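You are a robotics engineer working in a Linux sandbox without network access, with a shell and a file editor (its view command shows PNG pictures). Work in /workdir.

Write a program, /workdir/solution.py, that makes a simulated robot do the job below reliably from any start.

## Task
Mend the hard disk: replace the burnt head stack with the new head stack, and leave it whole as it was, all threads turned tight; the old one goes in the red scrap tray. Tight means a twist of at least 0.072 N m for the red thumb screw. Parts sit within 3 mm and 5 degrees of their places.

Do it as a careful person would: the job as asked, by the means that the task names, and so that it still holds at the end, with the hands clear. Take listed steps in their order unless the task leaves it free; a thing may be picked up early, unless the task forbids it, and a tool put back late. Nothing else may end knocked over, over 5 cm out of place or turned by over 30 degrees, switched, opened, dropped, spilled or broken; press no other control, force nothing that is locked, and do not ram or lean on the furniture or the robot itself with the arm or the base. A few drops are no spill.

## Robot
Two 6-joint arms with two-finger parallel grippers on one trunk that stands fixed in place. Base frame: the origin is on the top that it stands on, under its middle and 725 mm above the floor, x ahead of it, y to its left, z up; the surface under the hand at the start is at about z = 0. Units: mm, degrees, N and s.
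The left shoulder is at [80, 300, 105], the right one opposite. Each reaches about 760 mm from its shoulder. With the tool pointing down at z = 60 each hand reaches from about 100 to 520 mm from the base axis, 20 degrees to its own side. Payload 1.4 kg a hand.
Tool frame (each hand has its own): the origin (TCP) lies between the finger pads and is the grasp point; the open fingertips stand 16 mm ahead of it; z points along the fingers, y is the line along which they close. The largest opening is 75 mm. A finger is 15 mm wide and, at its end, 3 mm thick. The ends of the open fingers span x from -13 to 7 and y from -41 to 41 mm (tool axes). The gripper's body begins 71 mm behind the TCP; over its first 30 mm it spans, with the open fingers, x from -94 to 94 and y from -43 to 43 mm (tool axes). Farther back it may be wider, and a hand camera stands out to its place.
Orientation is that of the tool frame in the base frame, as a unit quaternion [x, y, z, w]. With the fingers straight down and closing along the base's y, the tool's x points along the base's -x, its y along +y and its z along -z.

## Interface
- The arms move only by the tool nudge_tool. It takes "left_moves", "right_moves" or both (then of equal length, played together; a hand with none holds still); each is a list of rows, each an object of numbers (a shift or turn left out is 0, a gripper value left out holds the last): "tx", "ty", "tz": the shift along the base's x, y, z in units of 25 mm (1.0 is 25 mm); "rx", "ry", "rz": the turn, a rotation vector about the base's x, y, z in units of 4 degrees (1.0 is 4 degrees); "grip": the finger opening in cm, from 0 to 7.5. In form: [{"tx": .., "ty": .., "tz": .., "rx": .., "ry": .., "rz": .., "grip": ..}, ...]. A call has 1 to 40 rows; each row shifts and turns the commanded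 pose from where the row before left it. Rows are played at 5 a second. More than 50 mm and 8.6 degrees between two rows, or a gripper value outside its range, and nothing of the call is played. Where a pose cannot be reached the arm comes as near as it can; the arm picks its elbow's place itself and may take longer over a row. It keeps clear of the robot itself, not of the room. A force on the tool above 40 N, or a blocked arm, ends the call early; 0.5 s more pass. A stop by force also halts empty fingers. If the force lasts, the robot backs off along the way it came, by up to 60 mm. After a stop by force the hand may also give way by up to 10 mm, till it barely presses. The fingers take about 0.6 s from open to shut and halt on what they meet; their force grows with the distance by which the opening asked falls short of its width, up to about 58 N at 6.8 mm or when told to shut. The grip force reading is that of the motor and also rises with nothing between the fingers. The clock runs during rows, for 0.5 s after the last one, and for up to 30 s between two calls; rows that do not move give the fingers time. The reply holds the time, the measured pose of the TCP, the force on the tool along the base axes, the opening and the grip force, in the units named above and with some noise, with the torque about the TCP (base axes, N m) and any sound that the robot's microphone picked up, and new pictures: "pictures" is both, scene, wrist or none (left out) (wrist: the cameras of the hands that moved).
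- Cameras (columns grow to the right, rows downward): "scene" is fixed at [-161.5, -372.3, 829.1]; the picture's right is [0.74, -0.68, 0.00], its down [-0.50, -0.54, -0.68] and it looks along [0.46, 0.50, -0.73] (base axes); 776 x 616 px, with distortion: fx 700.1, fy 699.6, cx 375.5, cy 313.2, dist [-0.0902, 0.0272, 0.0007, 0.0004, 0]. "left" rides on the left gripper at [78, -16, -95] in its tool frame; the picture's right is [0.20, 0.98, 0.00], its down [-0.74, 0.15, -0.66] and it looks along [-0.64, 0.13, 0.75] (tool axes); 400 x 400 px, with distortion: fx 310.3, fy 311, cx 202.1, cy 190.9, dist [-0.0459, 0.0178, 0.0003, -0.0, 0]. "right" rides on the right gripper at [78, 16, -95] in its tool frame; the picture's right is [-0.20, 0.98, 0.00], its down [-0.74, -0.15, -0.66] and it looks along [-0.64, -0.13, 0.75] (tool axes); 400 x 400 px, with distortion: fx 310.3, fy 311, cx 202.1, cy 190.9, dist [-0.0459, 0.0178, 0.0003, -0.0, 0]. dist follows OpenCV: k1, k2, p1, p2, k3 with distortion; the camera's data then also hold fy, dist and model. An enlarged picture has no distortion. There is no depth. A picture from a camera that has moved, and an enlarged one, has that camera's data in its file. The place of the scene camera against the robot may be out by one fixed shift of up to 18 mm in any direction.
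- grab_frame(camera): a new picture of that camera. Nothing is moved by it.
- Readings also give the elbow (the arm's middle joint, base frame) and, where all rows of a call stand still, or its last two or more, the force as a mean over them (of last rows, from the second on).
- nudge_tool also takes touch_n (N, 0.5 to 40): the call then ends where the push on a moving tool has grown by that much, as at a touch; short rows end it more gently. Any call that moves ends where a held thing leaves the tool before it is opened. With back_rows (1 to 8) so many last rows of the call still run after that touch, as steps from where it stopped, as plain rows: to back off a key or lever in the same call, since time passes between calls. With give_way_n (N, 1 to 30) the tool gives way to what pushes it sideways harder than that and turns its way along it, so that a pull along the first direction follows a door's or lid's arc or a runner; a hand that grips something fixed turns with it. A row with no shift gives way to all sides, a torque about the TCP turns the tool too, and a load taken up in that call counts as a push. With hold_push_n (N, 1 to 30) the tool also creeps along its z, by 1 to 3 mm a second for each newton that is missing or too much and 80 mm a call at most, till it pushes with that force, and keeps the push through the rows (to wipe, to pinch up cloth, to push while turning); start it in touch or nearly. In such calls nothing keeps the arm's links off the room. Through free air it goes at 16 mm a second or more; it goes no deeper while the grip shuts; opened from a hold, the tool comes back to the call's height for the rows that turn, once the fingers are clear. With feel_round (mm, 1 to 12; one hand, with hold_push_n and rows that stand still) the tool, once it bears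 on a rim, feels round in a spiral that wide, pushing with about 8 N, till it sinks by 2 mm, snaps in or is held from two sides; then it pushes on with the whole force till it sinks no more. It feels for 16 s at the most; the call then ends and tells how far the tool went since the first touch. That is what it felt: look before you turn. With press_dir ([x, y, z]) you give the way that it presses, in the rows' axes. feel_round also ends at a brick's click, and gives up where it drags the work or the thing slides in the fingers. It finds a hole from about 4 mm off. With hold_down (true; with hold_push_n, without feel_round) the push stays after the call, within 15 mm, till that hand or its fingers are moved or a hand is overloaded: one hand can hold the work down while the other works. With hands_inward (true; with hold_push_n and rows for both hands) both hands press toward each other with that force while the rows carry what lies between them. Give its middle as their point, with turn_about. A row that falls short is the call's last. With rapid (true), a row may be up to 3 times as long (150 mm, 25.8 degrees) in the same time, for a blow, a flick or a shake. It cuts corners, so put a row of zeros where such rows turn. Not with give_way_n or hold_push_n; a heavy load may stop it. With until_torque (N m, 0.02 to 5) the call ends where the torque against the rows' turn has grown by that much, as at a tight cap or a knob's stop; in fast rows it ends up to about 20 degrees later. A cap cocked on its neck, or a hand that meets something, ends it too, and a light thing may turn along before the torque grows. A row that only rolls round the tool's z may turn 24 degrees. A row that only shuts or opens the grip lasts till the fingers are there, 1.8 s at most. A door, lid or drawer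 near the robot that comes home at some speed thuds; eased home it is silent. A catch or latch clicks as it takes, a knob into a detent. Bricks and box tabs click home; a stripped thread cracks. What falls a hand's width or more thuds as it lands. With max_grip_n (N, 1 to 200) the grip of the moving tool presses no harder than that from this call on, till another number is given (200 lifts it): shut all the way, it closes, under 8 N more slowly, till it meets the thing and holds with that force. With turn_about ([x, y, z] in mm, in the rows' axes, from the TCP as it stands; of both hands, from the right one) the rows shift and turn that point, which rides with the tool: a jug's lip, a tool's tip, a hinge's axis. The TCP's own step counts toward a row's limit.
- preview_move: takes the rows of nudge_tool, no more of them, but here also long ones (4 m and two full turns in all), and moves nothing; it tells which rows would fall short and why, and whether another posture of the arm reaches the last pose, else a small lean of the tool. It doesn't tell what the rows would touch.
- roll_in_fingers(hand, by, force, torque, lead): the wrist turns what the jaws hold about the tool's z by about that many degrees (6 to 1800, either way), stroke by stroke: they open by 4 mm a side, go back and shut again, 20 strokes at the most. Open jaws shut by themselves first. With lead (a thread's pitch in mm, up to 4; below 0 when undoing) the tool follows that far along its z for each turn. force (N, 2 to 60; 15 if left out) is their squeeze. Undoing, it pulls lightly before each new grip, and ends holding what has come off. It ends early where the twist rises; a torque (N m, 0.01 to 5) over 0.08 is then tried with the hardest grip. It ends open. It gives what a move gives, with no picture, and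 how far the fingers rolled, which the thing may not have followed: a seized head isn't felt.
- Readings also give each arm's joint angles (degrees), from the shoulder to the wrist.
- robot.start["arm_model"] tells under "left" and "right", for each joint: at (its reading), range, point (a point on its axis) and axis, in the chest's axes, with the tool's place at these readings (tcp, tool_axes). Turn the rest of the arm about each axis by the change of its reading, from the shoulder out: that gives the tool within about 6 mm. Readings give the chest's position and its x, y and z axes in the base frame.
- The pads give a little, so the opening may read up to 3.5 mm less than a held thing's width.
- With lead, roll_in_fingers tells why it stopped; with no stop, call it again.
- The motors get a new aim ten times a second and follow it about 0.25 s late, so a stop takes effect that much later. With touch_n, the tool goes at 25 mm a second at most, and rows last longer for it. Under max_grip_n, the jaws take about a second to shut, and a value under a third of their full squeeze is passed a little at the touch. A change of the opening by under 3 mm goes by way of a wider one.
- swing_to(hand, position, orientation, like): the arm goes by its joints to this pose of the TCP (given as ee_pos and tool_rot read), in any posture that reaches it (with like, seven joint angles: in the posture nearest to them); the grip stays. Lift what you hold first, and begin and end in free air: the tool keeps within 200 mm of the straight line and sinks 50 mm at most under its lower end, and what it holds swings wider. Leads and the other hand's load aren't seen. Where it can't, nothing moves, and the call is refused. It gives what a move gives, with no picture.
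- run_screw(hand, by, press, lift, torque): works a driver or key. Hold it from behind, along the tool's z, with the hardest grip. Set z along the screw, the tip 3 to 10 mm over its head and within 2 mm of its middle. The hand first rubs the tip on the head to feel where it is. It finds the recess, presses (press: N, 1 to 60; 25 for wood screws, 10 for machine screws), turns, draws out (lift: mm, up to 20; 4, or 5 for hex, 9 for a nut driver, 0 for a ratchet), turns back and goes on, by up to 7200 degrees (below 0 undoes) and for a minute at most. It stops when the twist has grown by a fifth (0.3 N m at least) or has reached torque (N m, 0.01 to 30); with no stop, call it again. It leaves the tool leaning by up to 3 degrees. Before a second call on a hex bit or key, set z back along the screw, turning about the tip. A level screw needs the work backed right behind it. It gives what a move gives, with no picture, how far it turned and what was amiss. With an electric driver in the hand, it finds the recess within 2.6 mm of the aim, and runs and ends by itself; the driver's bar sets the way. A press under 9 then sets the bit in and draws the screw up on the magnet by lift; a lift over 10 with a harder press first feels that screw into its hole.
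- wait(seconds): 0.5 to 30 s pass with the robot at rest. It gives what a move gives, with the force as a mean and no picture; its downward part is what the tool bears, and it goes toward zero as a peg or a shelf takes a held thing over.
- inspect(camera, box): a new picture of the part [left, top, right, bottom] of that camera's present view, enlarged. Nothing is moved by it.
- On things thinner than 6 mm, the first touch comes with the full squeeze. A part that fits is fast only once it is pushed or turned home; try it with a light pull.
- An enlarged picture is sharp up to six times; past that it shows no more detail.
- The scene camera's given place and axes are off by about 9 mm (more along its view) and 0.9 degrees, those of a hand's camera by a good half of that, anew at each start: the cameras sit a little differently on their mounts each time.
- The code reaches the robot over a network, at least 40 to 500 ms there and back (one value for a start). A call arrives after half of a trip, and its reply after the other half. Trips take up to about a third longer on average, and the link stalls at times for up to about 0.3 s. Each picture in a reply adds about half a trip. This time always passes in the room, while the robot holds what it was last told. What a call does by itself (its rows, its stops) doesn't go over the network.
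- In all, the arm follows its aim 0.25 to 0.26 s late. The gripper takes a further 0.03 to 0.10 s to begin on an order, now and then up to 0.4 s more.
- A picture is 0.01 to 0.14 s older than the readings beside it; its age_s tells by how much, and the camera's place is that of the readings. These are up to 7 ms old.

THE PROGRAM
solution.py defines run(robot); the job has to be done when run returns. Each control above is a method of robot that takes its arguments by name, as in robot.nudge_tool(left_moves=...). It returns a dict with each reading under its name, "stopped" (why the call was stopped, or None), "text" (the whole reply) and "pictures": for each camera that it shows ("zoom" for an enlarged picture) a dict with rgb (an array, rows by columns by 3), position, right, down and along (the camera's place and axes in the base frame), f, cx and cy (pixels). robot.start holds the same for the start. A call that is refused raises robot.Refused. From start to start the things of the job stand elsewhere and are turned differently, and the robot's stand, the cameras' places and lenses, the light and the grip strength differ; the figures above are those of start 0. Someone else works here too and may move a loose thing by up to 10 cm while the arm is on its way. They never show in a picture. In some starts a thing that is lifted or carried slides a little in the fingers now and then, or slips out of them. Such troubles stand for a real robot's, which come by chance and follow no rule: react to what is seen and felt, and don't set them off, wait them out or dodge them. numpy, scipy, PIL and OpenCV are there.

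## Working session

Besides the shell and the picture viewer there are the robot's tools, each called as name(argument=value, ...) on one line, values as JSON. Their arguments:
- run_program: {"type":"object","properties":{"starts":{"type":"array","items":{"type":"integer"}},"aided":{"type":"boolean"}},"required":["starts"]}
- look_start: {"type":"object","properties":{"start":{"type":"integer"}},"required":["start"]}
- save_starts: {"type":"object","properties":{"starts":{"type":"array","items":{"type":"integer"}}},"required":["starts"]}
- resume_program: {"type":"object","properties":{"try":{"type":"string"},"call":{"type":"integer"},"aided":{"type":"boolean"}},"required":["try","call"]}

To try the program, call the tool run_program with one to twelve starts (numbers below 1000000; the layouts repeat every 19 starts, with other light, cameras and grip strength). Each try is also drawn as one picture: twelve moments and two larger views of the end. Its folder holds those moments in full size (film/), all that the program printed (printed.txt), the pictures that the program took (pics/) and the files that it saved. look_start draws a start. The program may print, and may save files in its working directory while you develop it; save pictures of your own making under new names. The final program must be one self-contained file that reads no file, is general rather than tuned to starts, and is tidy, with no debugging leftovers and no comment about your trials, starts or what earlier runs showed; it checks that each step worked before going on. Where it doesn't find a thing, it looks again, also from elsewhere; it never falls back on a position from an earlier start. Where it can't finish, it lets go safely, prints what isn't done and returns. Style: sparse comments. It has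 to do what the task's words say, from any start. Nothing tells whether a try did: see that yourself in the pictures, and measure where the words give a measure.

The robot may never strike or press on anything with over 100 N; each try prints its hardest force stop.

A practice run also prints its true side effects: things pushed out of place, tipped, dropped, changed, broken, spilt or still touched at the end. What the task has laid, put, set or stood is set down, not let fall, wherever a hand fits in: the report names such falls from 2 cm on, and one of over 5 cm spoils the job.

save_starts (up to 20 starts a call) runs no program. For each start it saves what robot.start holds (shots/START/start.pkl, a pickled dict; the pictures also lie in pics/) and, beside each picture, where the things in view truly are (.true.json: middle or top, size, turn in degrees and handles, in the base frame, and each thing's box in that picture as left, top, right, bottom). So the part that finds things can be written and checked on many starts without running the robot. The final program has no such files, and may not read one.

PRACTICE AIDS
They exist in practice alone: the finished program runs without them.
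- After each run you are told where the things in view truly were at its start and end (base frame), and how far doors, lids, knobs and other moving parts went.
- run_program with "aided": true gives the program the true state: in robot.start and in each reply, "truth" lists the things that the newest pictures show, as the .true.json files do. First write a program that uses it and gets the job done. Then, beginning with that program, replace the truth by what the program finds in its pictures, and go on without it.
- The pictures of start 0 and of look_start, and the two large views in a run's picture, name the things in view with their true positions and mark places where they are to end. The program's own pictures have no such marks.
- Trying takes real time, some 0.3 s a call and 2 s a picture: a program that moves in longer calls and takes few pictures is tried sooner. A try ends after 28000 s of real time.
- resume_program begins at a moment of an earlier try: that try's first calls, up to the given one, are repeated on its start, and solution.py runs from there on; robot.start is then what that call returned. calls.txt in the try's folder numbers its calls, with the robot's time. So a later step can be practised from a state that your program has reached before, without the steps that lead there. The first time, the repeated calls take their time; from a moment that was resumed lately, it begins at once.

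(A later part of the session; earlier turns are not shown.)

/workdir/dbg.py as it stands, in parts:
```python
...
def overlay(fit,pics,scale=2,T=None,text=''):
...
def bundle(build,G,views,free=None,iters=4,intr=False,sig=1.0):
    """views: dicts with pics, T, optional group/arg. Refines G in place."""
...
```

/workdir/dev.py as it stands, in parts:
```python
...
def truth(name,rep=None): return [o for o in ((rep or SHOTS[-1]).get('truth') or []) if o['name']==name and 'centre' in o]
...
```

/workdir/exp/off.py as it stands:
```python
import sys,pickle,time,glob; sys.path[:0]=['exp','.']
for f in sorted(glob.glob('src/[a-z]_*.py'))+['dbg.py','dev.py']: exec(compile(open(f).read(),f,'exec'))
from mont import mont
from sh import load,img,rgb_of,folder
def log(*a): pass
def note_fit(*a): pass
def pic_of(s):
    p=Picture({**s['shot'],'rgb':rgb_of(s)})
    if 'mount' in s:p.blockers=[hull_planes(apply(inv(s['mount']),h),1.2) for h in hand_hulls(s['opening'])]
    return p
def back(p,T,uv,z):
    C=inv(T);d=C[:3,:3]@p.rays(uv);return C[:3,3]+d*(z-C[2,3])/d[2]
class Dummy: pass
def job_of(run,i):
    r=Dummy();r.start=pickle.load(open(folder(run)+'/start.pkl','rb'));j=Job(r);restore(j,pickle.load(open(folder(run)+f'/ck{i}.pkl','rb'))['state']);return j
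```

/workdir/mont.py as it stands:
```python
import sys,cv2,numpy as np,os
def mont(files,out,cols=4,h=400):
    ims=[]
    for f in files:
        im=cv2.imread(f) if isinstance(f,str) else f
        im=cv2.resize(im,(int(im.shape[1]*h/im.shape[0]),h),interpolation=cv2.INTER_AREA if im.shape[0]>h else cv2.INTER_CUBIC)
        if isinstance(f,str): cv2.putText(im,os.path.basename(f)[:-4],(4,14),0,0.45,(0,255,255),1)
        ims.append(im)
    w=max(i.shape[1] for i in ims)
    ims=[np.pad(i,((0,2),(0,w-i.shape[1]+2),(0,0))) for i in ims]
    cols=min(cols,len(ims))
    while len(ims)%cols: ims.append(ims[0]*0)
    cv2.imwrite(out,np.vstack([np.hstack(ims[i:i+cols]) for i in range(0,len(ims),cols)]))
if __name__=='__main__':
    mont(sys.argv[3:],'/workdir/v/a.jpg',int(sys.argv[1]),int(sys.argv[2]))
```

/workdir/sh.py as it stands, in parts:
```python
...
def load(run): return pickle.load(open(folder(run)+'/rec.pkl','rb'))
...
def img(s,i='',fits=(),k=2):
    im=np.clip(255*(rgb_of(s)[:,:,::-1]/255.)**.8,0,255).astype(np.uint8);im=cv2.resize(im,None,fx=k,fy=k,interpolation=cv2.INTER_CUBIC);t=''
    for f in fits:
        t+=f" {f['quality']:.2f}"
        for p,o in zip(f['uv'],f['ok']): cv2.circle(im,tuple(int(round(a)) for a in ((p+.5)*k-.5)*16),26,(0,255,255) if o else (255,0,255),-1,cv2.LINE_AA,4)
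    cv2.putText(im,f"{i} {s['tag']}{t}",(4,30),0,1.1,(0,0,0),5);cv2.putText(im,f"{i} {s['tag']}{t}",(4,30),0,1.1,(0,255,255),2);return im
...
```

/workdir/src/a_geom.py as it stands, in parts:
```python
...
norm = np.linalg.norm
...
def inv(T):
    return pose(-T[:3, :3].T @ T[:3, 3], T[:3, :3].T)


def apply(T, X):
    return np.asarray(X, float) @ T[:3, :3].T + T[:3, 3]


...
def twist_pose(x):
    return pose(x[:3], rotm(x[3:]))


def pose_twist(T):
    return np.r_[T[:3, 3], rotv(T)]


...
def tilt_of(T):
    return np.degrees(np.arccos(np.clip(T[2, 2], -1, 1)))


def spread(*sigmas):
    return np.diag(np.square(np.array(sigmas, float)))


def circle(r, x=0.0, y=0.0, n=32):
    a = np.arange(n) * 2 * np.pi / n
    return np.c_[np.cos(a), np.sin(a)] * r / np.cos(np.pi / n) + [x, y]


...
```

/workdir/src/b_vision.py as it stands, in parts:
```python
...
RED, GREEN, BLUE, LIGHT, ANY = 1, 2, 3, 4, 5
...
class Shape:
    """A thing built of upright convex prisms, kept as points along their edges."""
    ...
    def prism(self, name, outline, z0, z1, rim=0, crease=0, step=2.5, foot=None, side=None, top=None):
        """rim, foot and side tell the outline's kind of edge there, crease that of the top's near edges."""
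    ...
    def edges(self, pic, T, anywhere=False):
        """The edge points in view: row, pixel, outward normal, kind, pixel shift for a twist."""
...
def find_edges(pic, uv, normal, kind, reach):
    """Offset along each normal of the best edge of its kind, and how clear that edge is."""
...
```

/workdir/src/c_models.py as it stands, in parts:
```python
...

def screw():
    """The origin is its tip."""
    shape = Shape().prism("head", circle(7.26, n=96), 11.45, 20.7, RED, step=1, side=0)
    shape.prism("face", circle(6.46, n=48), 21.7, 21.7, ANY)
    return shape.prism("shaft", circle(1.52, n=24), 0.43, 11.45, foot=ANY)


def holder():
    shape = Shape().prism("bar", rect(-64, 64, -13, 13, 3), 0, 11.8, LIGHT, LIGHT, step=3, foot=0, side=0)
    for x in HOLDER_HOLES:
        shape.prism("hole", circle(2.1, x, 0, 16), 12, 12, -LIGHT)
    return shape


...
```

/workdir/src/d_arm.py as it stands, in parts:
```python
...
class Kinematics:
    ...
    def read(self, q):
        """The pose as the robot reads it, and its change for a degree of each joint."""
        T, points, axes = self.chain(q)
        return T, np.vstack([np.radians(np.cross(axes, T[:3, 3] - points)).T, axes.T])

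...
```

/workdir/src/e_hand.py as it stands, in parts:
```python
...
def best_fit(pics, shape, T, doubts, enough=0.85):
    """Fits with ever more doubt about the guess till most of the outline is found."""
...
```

View /workdir/runs/023_start0/film.png

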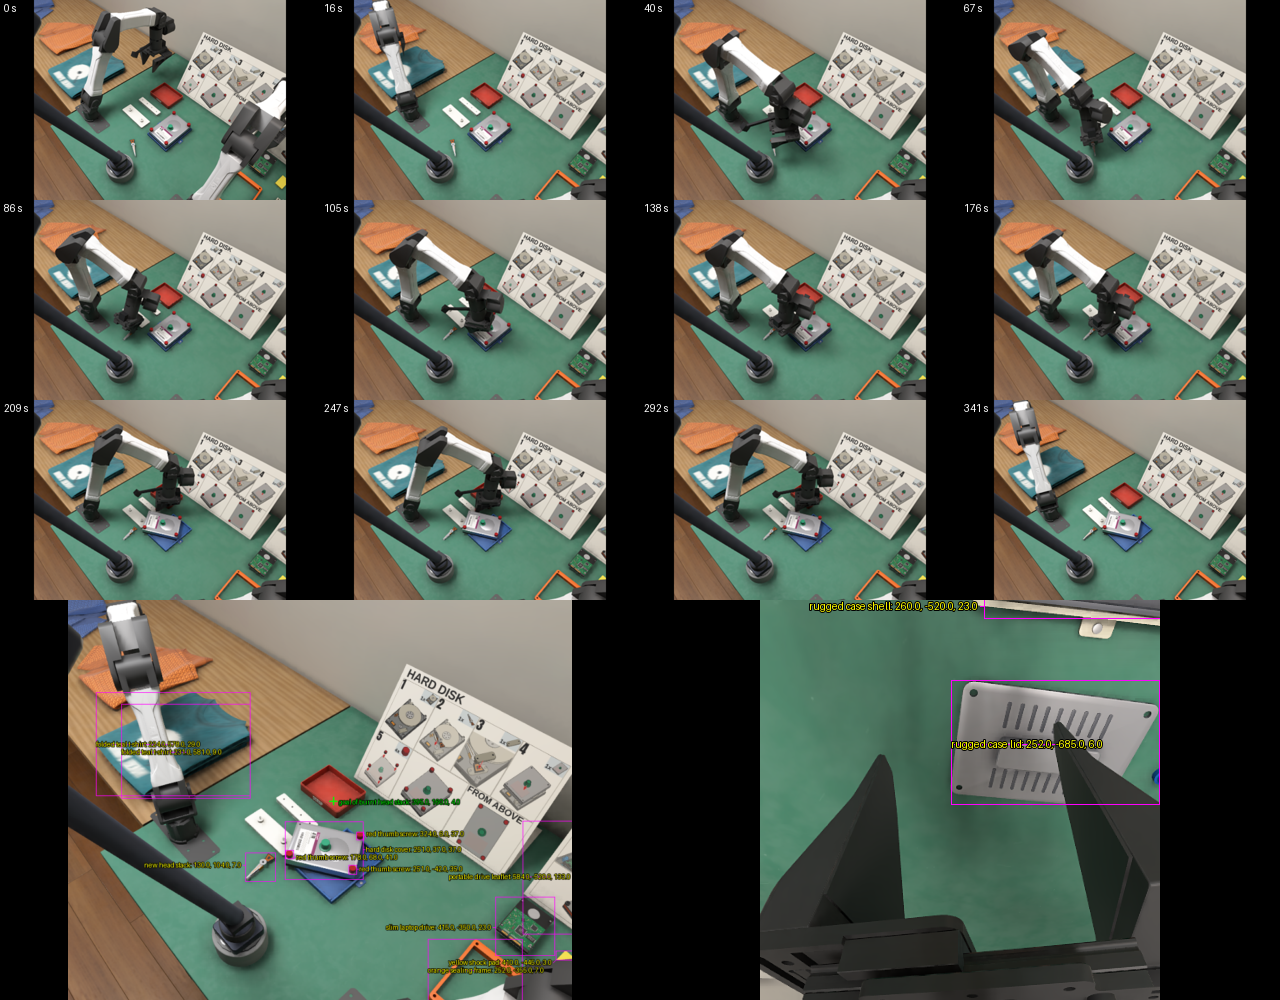

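```bash
cd /workdir && grep -v settle runs/023_start3/log.txt | cut -c1-150 | tail -n +20; python3 sh.py 4 320 23.0 32 33 34 35 23.3 27 28 29 30; python3 - <<'E'
import pickle
for r in ('023_start0','023_start3'):
    D=pickle.load(open(f'/workdir/runs/{r}/rec.pkl','rb'));t={}
    c=0
    for k,kw,o in D['rec']:
        key=k if k!='nudge_tool' else ('stroke' if 'max_grip_n' in kw and len(kw.get('left_moves',[]))>5 else 'move')
        a=t.setdefault(key,[0,0,0]);a[0]+=1;a[1]+=o['real']
        if 'clock' in o: a[2]+=o['clock']-c;c=o['clock']
    print(t)
E
```

```text
STEP 2 find the screw holder calls 29 clock None #19
  measure left screw holder 1.0 176 [-0.54  1.57  1.02 -0.03  0.35 -0.18] #20
STEP 3 take out screw 1 calls 31 clock None #20
  sight left 0.96 276 [ 0.25 -0.27  1.53 -0.02 -0.02  0.09] #21
  sight left 0.95 190 [-1.74 -2.02  0.74 -0.48 -0.16 -0.04] #22
  measure left screw 1 0.72 113 [ 0.14  0.1   0.13 -0.04 -0.02  0.  ] #23
 rise screw 1 [0.14 0.1  0.13] #23
  stroke [-0.3   2.11  0.2 ] #23
  stroke [1.05 1.01 1.02] #23
  stroke [ 1.03 -0.08  0.05] #23
  stroke [-0.04  0.78 -0.67] #23
  stroke [-0.18  0.86 -0.61] #23
  stroke [ 0.92 -1.02  0.71] #23
  stroke [ 0.73 -0.45 -0.09] #23
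  stroke [0.11 0.24 0.08] #23
  stroke [ 0.69 -0.18  0.16] #23
  stroke [0.31 0.23 0.03] #23
  sight left 0.95 196 [ 0.27  0.89 -0.07  0.15 -0.1   0.05] #24
  measure left screw 1 0.72 112 [ 0.41 -0.11 -0.08 -0.06  0.02  0.  ] #25
 rise screw 1 [ 0.41 -0.1   2.97] #25
 close screw 1 13.7 31.5 [-0.22  0.05 16.04] #25
  measure left cover 0.85 196 [ 0.65 -0.19 -0.2  -0.12  0.1   0.02] #26
 host lifted -0.18 #26
  hold screw 1 0.79 67 [ 0.34  0.49  0.79 -0.33  0.47  0.  ] 13.7 #27
  hold screw 1 0.8 68 [ 0.03 -0.03  0.01 -0.09 -0.05  0.  ] 13.7 #28
  measure left screw holder 1.0 126 [-2.32 -0.57 -0.14 -0.08 -0.08 -0.01] #29
  hold screw 1 0.83 70 [-1.42 -0.79 -0.26 -2.31  4.86  0.03] 13.7 #30
  measure left screw holder 1.0 117 [ 0.28  0.04 -0.02 -0.02 -0.01 -0.04] #31
 peck [0. 0. 0.] [ 2.08  0.74  1.29 -0.79  2.76  0.17] -6.71 #31
 home [ 1.73  0.75  1.06  0.37 -0.7   0.06] #31
  measure left screw 1 0.84 129 [1.27 0.72 0.13 0.1  0.25 0.  ] #32
STEP 4 take out screw 2 calls 74 clock None #32
  sight left 0.95 39 [-0.9  -1.18  0.35 -0.01 -0.12 -0.19] #33
  sight left 0.92 200 [ 0.17 -0.02 -0.15 -0.16  0.06  0.07] #34
  measure left screw 2 0.74 115 [ 0.23  0.07 -0.01 -0.09 -0.11  0.  ] #35
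 rise screw 2 [ 0.22  0.07 -0.01] #35
  stroke [ 1.31  2.13 -0.03] #35
  stroke [ 1.33  1.26 -0.01] #35
  stroke [-0.51  0.38 -0.08] #35
  stroke [-0.07  0.42 -0.05] #35
  stroke [-0.26 -0.3  -0.02] #35
  stroke [-0.17 -0.04 -0.34] #35
  stroke [0.13 0.29 0.01] #35
  stroke [-0.24 -0.15 -0.09] #35
  stroke [-0.19  0.3  -0.51] #35
  stroke [0.18 0.28 0.51] #35
  sight left 0.92 198 [ 0.83  1.43  0.39 -0.1   0.    0.24] #36
  measure left screw 2 0.79 123 [ 0.57  0.04  0.06 -0.1   0.14  0.  ] #37
 rise screw 2 [0.57 0.04 3.11] #37
 close screw 2 13.7 30.3 [ 0.77  0.03 16.04] #37
  measure left cover 0.73 58 [ 0.42  0.3   0.48 -0.27  0.12 -0.06] #38
 host lifted 0.54 #38
  hold screw 2 0.83 70 [ 0.47  0.2   0.74 -0.26  0.34  0.  ] 13.7 #39
  hold screw 2 0.88 73 [-1.34 -0.24 -0.01 -1.1   5.24 -0.01] 13.7 #40
  measure left screw holder 0.89 152 [-0.04  1.48  0.4  -0.32 -0.15 -1.26] #41
  hold screw 2 0.82 68 [-0.17 -0.66 -0.47 -1.25 -0.52  0.  ] 13.7 #42
  measure left screw holder 0.92 152 [ 0.84 -0.22 -0.26  0.08  0.14  0.07] #43
 peck [0. 0. 0.] [ 1.51  0.63  2.95 -0.02 -1.61  0.13] -5.05 #43
 home [ 0.32  0.28  0.96  0.41  0.11 -0.11] #43
  measure left screw 2 0.83 125 [ 0.62  0.08  0.01 -1.09  0.61  0.  ] #44
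STEP 5 take out screw 3 calls 118 clock None #44
  sight left 0.95 253 [0.06 0.37 0.17 0.11 0.05 0.07] #45
  sight left 0.92 184 [-0.73 -0.34 -0.68 -0.18  0.18  0.21] #46
  measure left screw 3 0.86 133 [ 0.29 -0.04  0.27 -0.28 -0.03  0.  ] #47
 rise screw 3 [ 0.29 -0.04  0.27] #47
FAIL take out screw 3 a move was refused: row 4 steps farther than a row can; nothing moved #47
END clock 314.8 cpu 16.71 #47
{'inspect': [58, 79.39743280410767, 0], 'move': [112, 301.1589345932007, 270.40000000000003], 'swing_to': [4, 6.90978479385376, 3.1999999999999593], 'stroke': [9, 101.9367094039917, 67.8]}
{'inspect': [48, 59.395469188690186, 0], 'move': [61, 160.65693283081055, 166.4], 'swing_to': [3, 4.1806652545928955, 2.40000000000001], 'stroke': [20, 207.8756458759308, 146.0]}
```

View /workdir/v/a.jpg

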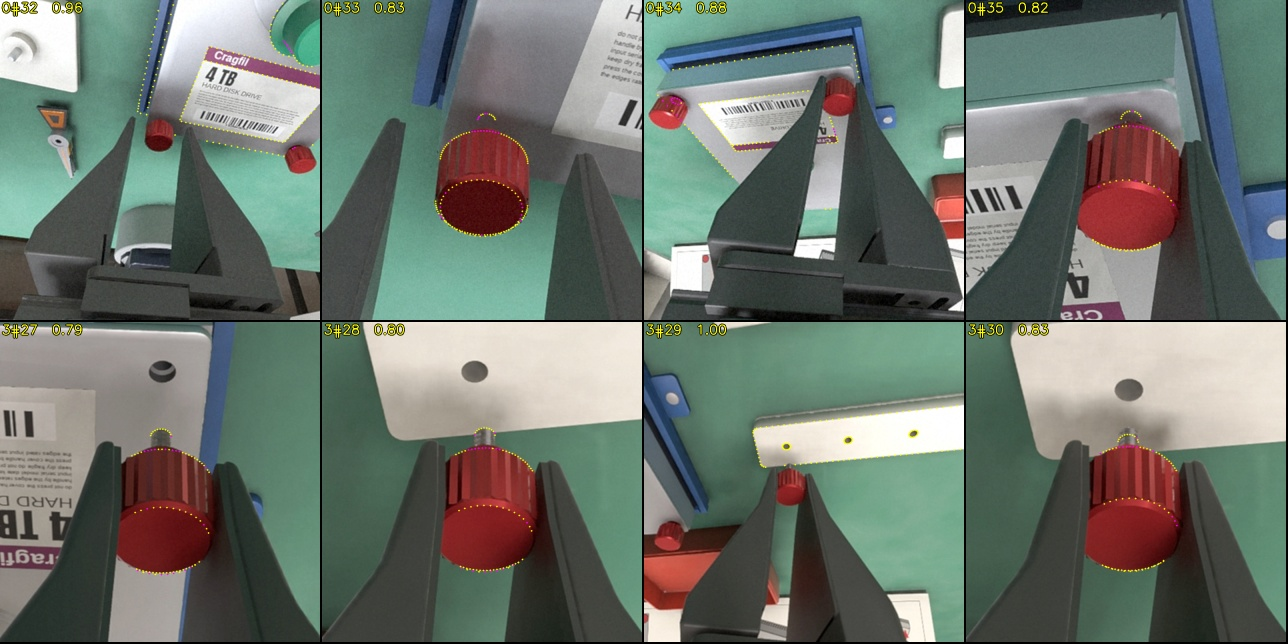

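```bash
cd /workdir && python3 sh.py 3 430 23.0 36 38 31 23.3 39 40 42; cat > exp/q1.py <<'E'
exec(open('exp/off.py').read())
for run,idx in (('23.0',(31,33,34,35,36)),('23.3',(23,25,26,27,35,37,38))):
    D=load(run)
    for i in idx:
        s=D['shots'][i];print(run,i,[(o['centre'],o.get('turn')) for o in truth('red thumb screw',s)],s['cam'][:3,3])
print(truth('red thumb screw',s)[0])
E
python3 exp/q1.py
```

```text
23.0 31 [([194.0, 43.0, 34.0], None), ([326.0, 43.0, 34.0], None), ([194.0, -44.0, 34.0], None), ([326.0, -44.0, 34.0], None)] [283.19  55.45 131.2 ]
23.0 33 [([194.0, 43.0, 37.0], None), ([326.0, 43.0, 34.0], None), ([194.0, -44.0, 34.0], None), ([326.0, -44.0, 34.0], None)] [283.03  56.1  133.99]
23.0 34 [([194.0, 43.0, 39.0], None), ([326.0, 43.0, 35.0], None), ([194.0, -44.0, 35.0], None), ([326.0, -44.0, 34.0], None)] [102.45  60.69 137.55]
23.0 35 [([194.0, 44.0, 48.0], None), ([326.0, 43.0, 39.0], None), ([193.0, -43.0, 42.0], None), ([325.0, -44.0, 35.0], None)] [103.01  59.88 147.66]
23.0 36 [([290.0, 117.0, 37.0], None), ([324.0, 6.0, 37.0], None), ([178.0, 68.0, 41.0], None), ([251.0, -42.0, 35.0], None)] [214.82 153.96 140.26]
23.3 23 [([194.0, 144.0, 34.0], None), ([326.0, 143.0, 34.0], None), ([194.0, 57.0, 34.0], None), ([326.0, 56.0, 34.0], None)] [272.73 198.07 132.94]
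23.3 25 [([194.0, 143.0, 37.0], None), ([326.0, 143.0, 34.0], None), ([194.0, 56.0, 34.0], None), ([326.0, 56.0, 34.0], None)] [270.08 197.75 136.23]
23.3 26 [([195.0, 143.0, 43.0], None), ([326.0, 143.0, 34.0], None), ([194.0, 56.0, 34.0], None), ([326.0, 56.0, 34.0], None)] [ 96.97 138.6  142.18]
23.3 27 [([195.0, 143.0, 55.0], None), ([326.0, 143.0, 34.0], None), ([194.0, 56.0, 34.0], None), ([326.0, 56.0, 34.0], None)] [ 97.35 138.62 154.79]
23.3 35 [([287.0, 217.0, 15.0], None), ([326.0, 143.0, 34.0], None), ([194.0, 56.0, 34.0], None), ([326.0, 56.0, 34.0], None)] [396.38 121.51 133.28]
23.3 37 [([287.0, 217.0, 15.0], None), ([326.0, 144.0, 34.0], None), ([194.0, 56.0, 34.0], None), ([327.0, 56.0, 37.0], None)] [394.9  120.38 136.54]
23.3 38 [([287.0, 217.0, 15.0], None), ([326.0, 144.0, 34.0], None), ([194.0, 57.0, 34.0], None), ([326.0, 56.0, 42.0], None)] [229.21  41.54 141.41]
{'name': 'red thumb screw', 'centre': [287.0, 217.0, 15.0], 'size': [15.0, 15.0, 22.0], 'yaw': 137.0, 'tilt': 0, 'foot_top_z': [4.0, 26.0]}
```

View /workdir/v/a.jpg

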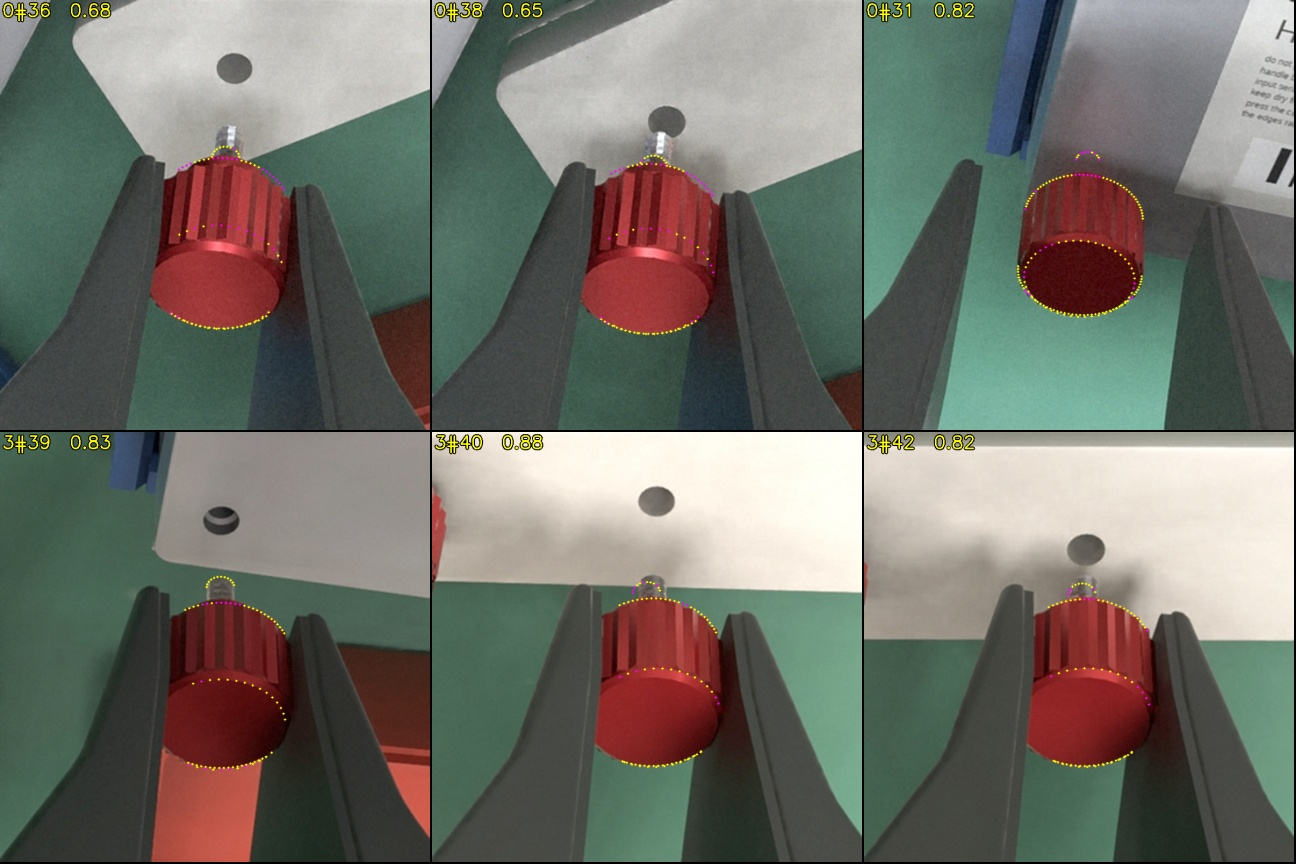

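```bash
cd /workdir && python3 - <<'E'
s=open('src/c_models.py').read()
a=s.index('def screw():');b=s.index('def holder():')
s=s[:a]+'''def screw():
    """The origin is its tip."""
    shape = Shape().prism("head", circle(7.26, n=64), 11.45, 20.7, RED, ANY, side=0)
    shape.prism("bevel", circle(7.26, n=64), 20.7, 21.7, RED, ANY, foot=0, side=0, top=circle(6.46, n=64))
    return shape.prism("shaft", circle(1.52), 0.43, 11.45, foot=ANY, side=ANY, step=0.8)


'''+s[b:]
open('src/c_models.py','w').write(s)
E
cat > exp/q2.py <<'E'
exec(open('exp/off.py').read())
out=[]
for run in ('23.0','23.3'):
    D=load(run);hold=None
    for f in D['fits']:
        s=D['shots'][f['n']]
        if 'head' in f['names'] and 'cradle' not in f['names'] and s.get('held'):
            p=pic_of(s);sh=screw()
            if hold is None or s['held']!=last: hold=s['hold'];h0=hold
            last=s['held']
            doubts = (spread(1, 0.7, 1, 1, 2, 2), spread(3, 1, 3, 3, 7, 5), spread(5, 2, 5, 5, 14, 10))
            fit=best_fit([p],sh,inv(s['mount'])@hold,doubts,.8);hold=s['mount']@fit.T
            tr=[o for o in truth('red thumb screw',s)];tr=min(tr,key=lambda o:norm(o['centre']-(s['cam']@fit.T)[:3,3]))
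            print(run,f['n'],round(fit.quality,2),fit.count,pose_twist(inv(h0)@hold),round(tilt_of(s['cam']@fit.T),1),tr['tilt'],apply(s['cam']@fit.T,[0,0,11])-tr['centre'])
            keep,uv,n,kind,_=sh.edges(p,fit.T);off,sc=find_edges(p,uv,n,kind,3)
            out.append(img(s,f['n'],[dict(quality=fit.quality,uv=uv,ok=(sc>.2)&(abs(off)<1.5))])[150:700,150:700])
mont([out[i] for i in (0,1,2,5,-7,-6,-5,-4,-3,-2,-1)],'v/a.jpg',4,330)
E
python3 exp/q2.py
```

```text
23.0 35 0.69 77 [-1.22 -0.21 -0.34 -0.12  3.3   0.  ] 2.6 4 [-1.37 -4.97  0.62]
23.0 36 0.74 79 [ 1.98 -0.41 -0.3  -1.   -6.85 -0.04] 10.6 11 [-1.26 -5.53 -0.58]
23.0 38 0.76 82 [ 2.18 -0.19 -0.12 -0.45 -6.95  0.01] 13.6 14 [-1.36 -5.07 -1.1 ]
23.0 40 0.79 84 [ 2.04 -0.16 -0.23 -0.21 -6.85  0.  ] 15.6 16 [-2.2  -5.71 -0.47]
23.0 42 0.79 85 [ 2.08 -0.06 -0.21  0.04 -6.83  0.03] 15.3 15 [-1.38 -5.75 -1.  ]
23.0 44 0.77 82 [ 2.1  -0.   -0.19  0.21 -6.84  0.01] 18.0 18 [-2.19 -5.21 -0.59]
23.0 46 0.82 87 [ 2.13 -0.02 -0.14  0.18 -6.82 -0.02] 15.2 15 [-0.85 -5.23 -0.76]
23.0 48 0.82 87 [ 2.03 -0.01 -0.24  0.27 -6.78 -0.03] 15.1 15 [-1.14 -4.36 -0.88]
23.0 50 0.66 77 [ 3.99  1.4   1.66  2.47 -7.06 -0.02] 15.6 15 [-3.29 -5.32  1.79]
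23.0 52 0.63 87 [ 7.9   3.04  5.57  4.45 -7.55  0.05] 16.6 16 [-5.92 -3.15  5.6 ]
23.0 54 0.82 88 [ 2.13  0.03 -0.14  0.35 -6.76 -0.46] 14.4 15 [-1.21 -4.37 -0.22]
23.0 56 0.81 85 [ 2.04  0.03 -0.22  0.4  -6.75 -0.47] 14.6 15 [-1.17 -4.96 -0.72]
23.3 27 0.78 80 [-0.46 -0.05 -0.36 -0.03  0.18  0.02] 0.1 0 [-2.7   1.76 -0.11]
23.3 28 0.78 79 [-0.42 -0.08 -0.36 -0.03  0.11  0.01] 0.8 1 [-3.12  1.29  0.02]
23.3 30 0.79 84 [-1.14 -0.41  0.4  -2.46  5.43  0.07] 6.6 1 [-3.62  1.74  0.64]
23.3 39 0.82 85 [-0.07 -0.28 -0.15 -0.06  0.13  0.04] 1.0 1 [-2.57  2.67  0.42]
23.3 40 0.76 77 [-0.37 -0.52 -0.49 -0.05  0.25  0.07] 0.7 1 [-4.27  1.75  0.41]
23.3 42 0.72 75 [-0.19 -0.1  -0.2   0.48  0.37  0.1 ] 4.5 5 [-3.77  3.16  0.72]
```

View /workdir/v/a.jpg

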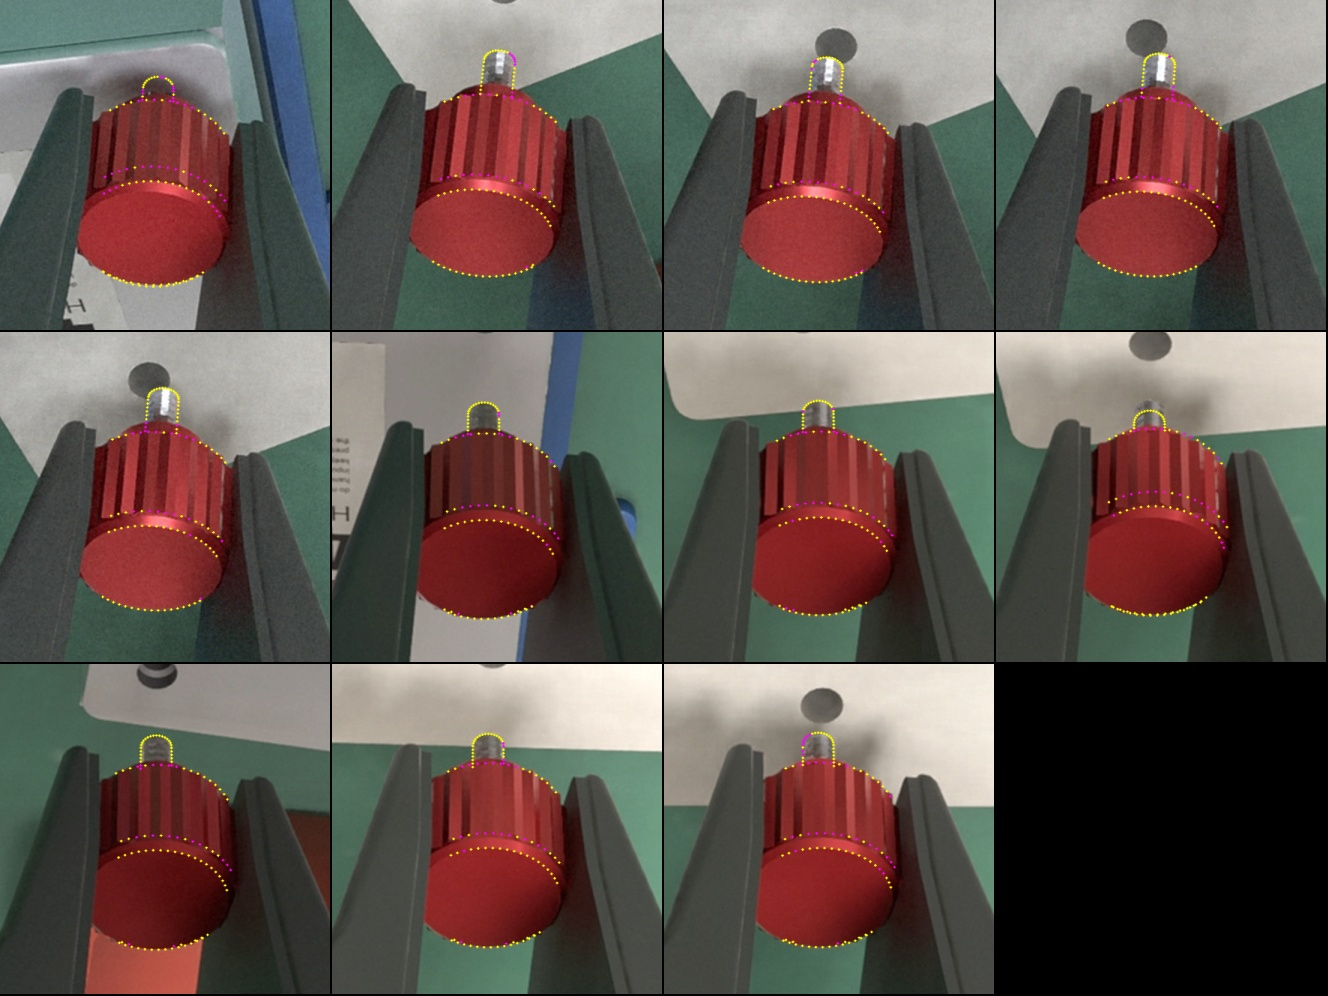

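```bash
cd /workdir && cat dbg.py; sed -n 1,40p exp/geo7.py
```

```text
import cv2,numpy as np
def overlay(fit,pics,scale=2,T=None,text=''):
    out=[]
    for pic in pics:
        im=np.clip(255*(pic.rgb[:,:,::-1]/255.)**.75,0,255).astype(np.uint8)
        im=cv2.resize(im,None,fx=scale,fy=scale,interpolation=cv2.INTER_CUBIC)
        keep,uv,n,kind,_=fit.shape.edges(pic,fit.T if T is None else T)
        if len(keep):
            off,sc=find_edges(pic,uv,n,kind,3)
            for p,o,s in zip(uv,off,sc):
                q=tuple(int(round(a)) for a in ((p+.5)*scale-.5)*16)
                cv2.circle(im,q,14,(0,255,255) if s>.2 and abs(o)<1.5 else (255,0,255),-1,cv2.LINE_AA,4)
        cv2.putText(im,f'{text} {fit.share:.2f} {fit.count}',(4,im.shape[0]-8),0,.5,(255,255,255),1)
        out.append(im)
    return out
def bundle(build,G,views,free=None,iters=4,intr=False,sig=1.0):
    """views: dicts with pics, T, optional group/arg. Refines G in place."""
    free=free or list(G);groups=sorted({v.get('group',0) for v in views});n=len(free);N=n+3*len(groups)
    tot=np.zeros((len(groups),3))
    for it in range(iters):
        cache={}
        H=np.diag(np.r_[np.full(n,1/sig**2),np.full(N-n,.01 if intr else 1e9)]);b=np.zeros(N);rs=[]
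        for v in views:
            key=v.get('arg',())
            if key not in cache:
                sh=build(G,*key);dX=[]
                for k in free:
                    for e in (1e-4,-1e-4):
                        o=build({**G,k:G[k]+e},*key)
                        if o.rows.shape==sh.rows.shape:break
                    dX.append((o.rows[:,:3]-sh.rows[:,:3])/e)
                cache[key]=sh,np.stack(dX,-1)
            sh,dX=cache[key]
            f=Fit(v['pics'],sh,v['T'],v.get('cov',spread(3,3,3,2,2,2)),coarse=False);v['fit']=f
            if not v.get('fixed'): v['T']=f.T
            A=np.zeros((6+N,6+N));c=np.zeros(6+N)
            for pic in v['pics']:
                keep,uv,nr,kind,flow=sh.edges(pic,f.T)
                if not len(keep):continue
                off,sc=find_edges(pic,uv,nr,kind,4);J=np.zeros((len(keep),6+N));J[:,:6]=np.einsum('ni,nij->nj',nr,flow)
                J[:,6:6+n]=np.einsum('ni,nik->nk',J[:,:3],dX[keep]);g=6+n+3*groups.index(v.get('group',0))
                J[:,g]=(nr*(uv-pic.centre)).sum(1)/100;J[:,g+1:g+3]=nr*pic.f/310
                w=np.where(sc>.2,sc,0)/(1+(off/(2.5 if it<iters-2 else 1.))**2)**2;A+=(J.T*w)@J;c+=(J.T*w)@off;rs+=list(off[sc>.2])
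            K=A[6:,:6]@np.linalg.inv(A[:6,:6]+np.linalg.inv(v.get('cov',spread(3,3,3,2,2,2))));H+=A[6:,6:]-K@A[:6,6:];b+=c[6:]-K@c[:6]
        x=np.linalg.solve(H,b)
        for k,d in zip(free,x):G[k]=G[k]+d
        tot+=x[n:].reshape(-1,3)
        for v in views:
            d=x[n:].reshape(-1,3)[groups.index(v.get('group',0))]
            for pic in v['pics']: pic.centre=pic.centre+d[1:]*pic.f/310;pic.f*=1+d[0]/100
    print('median px',np.median(np.abs(rs)).round(3));s=np.sqrt(np.diag(np.linalg.inv(H)))
    print(', '.join(f'{k}={G[k]:.2f}'+(f'(±{e:.1f})' if e>.15 else '') for k,e in zip(free,s)))
    if intr:print(tot,s[n:])
exec(open('exp/off.py').read())
def wedge(x0,w0,x1,w1): return np.array([[x0,-w0],[x1,-w1],[x1,w1],[x0,w0]])
G=dict(hz=12.8,br=2.05,aw=4.76,ax=35.9,ay=2.36,az=10.8,tx=52,ty=1.3,a0=1.5,c0=-27,cw0=10,cw1=4.3,cz=7.5,cb=5.5,o0=-24.8,ow0=7.5,o1=-10,ow1=3.5,oz=8,i0=-22,iw0=4,i1=-13,iw1=1.6)
def stack(g):
    s=Shape().prism('hub',circle(7.45),0,g['hz'],-GREEN,ANY,foot=ANY).prism('bore',circle(g['br'],n=16),g['hz'],g['hz'],-LIGHT)
    s.prism('arm',wedge(5,g['aw'],g['ax'],g['ay']),g['a0'],g['az'],-GREEN,side=0)
    s.prism('arm',wedge(g['ax'],g['ay'],g['tx'],g['ty']),g['a0'],g['az']-.3,-GREEN,side=0,step=1.5)
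    s.prism('coil',wedge(g['c0'],g['cw0'],-6,g['cw1']),g['cb'],g['cz'],-GREEN,side=0,step=1.5)
    s.prism('wire',wedge(g['o0'],g['ow0'],g['o1'],g['ow1']),g['oz'],g['oz'],-BLUE,step=1.5)
    s.prism('wire',wedge(g['i0'],g['iw0'],g['i1'],g['iw1']),g['oz'],g['oz'],BLUE,step=1.5)
    return s
views=[];sh=stack(G)
A=load('013_start18')['shots']
for i,s in enumerate(A):
    if s['tag'] in('newz','scene new'):
        P=[pic_of(s)];C=s.get('cam',P[0].given);k=P[0].size[1]/480
        hub={59:(2067-1818,725-482),61:(245,1209-964),63:(844-606,1198-964),65:(1482-1212,1155-964)}[i]
        p=back(P[0],inv(C),np.array(hub)*k,12.8);T=inv(C)@flat_pose(p[0],p[1],0,45+159)
        f=Fit(P,sh,T,spread(1,1,2,.5,.5,4),tries=4000);print(p,f.share);views.append(dict(pics=P,T=f.T,cov=spread(3,3,3,.1,.1,2)))
for k in range(2):bundle(stack,G,views,iters=4)
print([round(v['fit'].share,2).item() for v in views])
ims=[overlay(v['fit'],v['pics'],2)[0] for v in views]
H=dict(vx=-40,vy=-8,va=69,wr=6.5,wz=15,pr=1.75,pz=24,pt=1.1,pe=26,md=20,mx=20.85,my=7.85,mr=4.7,nz=17,mp=16.55,qr=1.3,qz=21,qt=.9,qe=22)
def empty(g):
    k=Shape().prism('washer',circle(g['wr']),g['wz'],g['wz'],ANY).prism('pin',circle(g['pr'],n=24),15,g['pz'],0,side=ANY,step=1).prism('pin',circle(g['pt'],n=12),g['pe'],g['pe'],ANY)
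    m=Shape().prism('low',rect(-g['mx'],g['mx'],-g['my'],g['my'],g['mr']),14,g['nz'],ANY,foot=0,side=0)
    for x in(-1,1): m.prism('pin',circle(g['qr'],x*g['mp'],0,24),17,g['qz'],0,side=ANY,step=1).prism('pin',circle(g['qt'],x*g['mp'],0,12),g['qe'],g['qe'],ANY)
    return body().plus(k.plus(m,flat_pose(-g['md'],0,0,-90)),flat_pose(g['vx'],g['vy'],0,g['va']))
views=[];sh=empty(H);A=load('020_start18')['shots'];W=flat_pose(260,100,0)
for i,s in enumerate(A):
    if s['tag']=='empty':
        P=[pic_of(s),pic_of(A[i+1])];views.append(dict(pics=P,T=s['T']))
for k in range(2):bundle(empty,H,views,iters=4)
ims+=[overlay(v['fit'],v['pics'],2)[1] for v in views[:2]]
M=dict(mx=20.85,my=7.85,mr=4.7,z0=6.03,z1=10.2,dz=10.6,dr=1.42,br=4,bz=0.)
def magnet(g):
    m=Shape().prism('plate',rect(-g['my'],g['my'],-g['mx'],g['mx'],g['mr']),g['z0'],g['z1'],ANY,step=1.5)
    for y in(-16.55,16.55): m.prism('dot',circle(g['dr'],0,y,16),g['dz'],g['dz'],-LIGHT).prism('boss',circle(g['br'],0,y,24),g['bz'],g['z0'],0,foot=ANY,side=ANY,step=1.5)
    return m
views=[];sh=magnet(M);seat=flat_pose(-40,-8,0,69)@pose([-20,0,18]);T=A[8]['T']@seat
```

```bash
cd /workdir && cat > exp/geo8.py <<'E'
exec(open('exp/off.py').read())
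G=dict(r=7.26,z0=11.45,z1=20.9,rb=7.1,rt=6.46,z2=21.7,rs=1.52,zs=.43,rc=4,zc=8.5)
def scr(g):
    shape = Shape().prism("head", circle(g['r'], n=64), g['z0'], g['z1'], RED, ANY, side=0, top=circle(g['rb'], n=64))
    shape.prism("bevel", circle(g['rb'], n=64), g['z1'], g['z2'], RED, ANY, foot=0, side=0, top=circle(g['rt'], n=64))
    shape.prism("collar", circle(g['rc']), g['zc'], g['z0'], foot=RED)
    return shape.prism("shaft", circle(g['rs']), g['zs'], 8.5, foot=ANY, side=ANY, step=0.8)
views=[]
for run in ('23.0','23.3'):
    D=load(run);hold=None
    for f in D['fits']:
        s=D['shots'][f['n']]
        if 'head' in f['names'] and 'cradle' not in f['names']:
            p=pic_of(s);sh=screw()
            if not s.get('held'): views.append(dict(pics=[p],T=f['guess'] if f['n'] not in (33,) else f['T'],cov=spread(.3,.3,.3,.2,.2,.01),fixed=True));continue
            if run=='23.0' and f['n']==35: hold=s['hold']@twist_pose([2.05,0,-.2,0,-6.8,0]);last=s['held'];continue
            if hold is None or s['held']!=last: hold=s['hold']
            last=s['held']
            views.append(dict(pics=[p],T=inv(s['mount'])@hold,cov=spread(.5,.5,.5,.5,.5,.01),fixed=True))
for k in range(3):bundle(scr,G,views,iters=4)
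print([round(v['fit'].share,2).item() for v in views])
for v in views[-10:]:print(pose_twist(inv(v['T'])@v['fit'].T))
mont([overlay(v['fit'],v['pics'],3)[0][250:950,250:950] for v in [views[i] for i in (0,3,-1,-2,-4,-7)]],'v/a.jpg',3,400)
E
python3 exp/geo8.py
```

```text
median px 0.307
r=7.33, z0=11.39, z1=21.03, rb=7.12, rt=6.46, z2=21.62, rs=1.50, zs=0.39, rc=4.34(±0.7), zc=8.85(±0.7)
median px 0.307
r=7.32, z0=11.36, z1=21.03, rb=7.12, rt=6.46, z2=21.61, rs=1.50, zs=0.35, rc=4.51(±0.7), zc=8.97(±0.7)
median px 0.306
r=7.32, z0=11.34, z1=21.01, rb=7.13, rt=6.46, z2=21.59, rs=1.50, zs=0.33, rc=4.79(±0.7), zc=9.18(±0.7)
[0.77, 0.81, 0.78, 0.87, 0.85, 0.83, 0.8, 0.84, 0.82, 0.8, 0.82, 0.84, 0.83, 0.68, 0.71, 0.94, 0.92, 0.87, 0.79, 0.76, 0.7, 0.91, 0.9, 0.88, 0.7, 0.76]
[-0.31  0.01 -0.17 -0.08 -0.02  0.  ]
[-0.32  0.06 -0.17  0.05  0.02 -0.  ]
[ 0.87  0.36 -0.55 -0.06  0.14  0.  ]
[ 0.02 -0.04 -0.13  0.01 -0.04 -0.  ]
[ 0.35 -0.14 -0.19  0.01  0.01  0.  ]
[-0.1  -0.24 -0.12  0.09  0.04  0.  ]
[-0.28 -0.37 -0.3   0.05  0.15  0.  ]
[-0.15 -0.12 -0.12  0.39  0.17  0.  ]
[ 0.49  0.2  -0.35 -0.03  0.1  -0.  ]
[-0.07 -0.07 -0.02  0.01 -0.06  0.  ]
```

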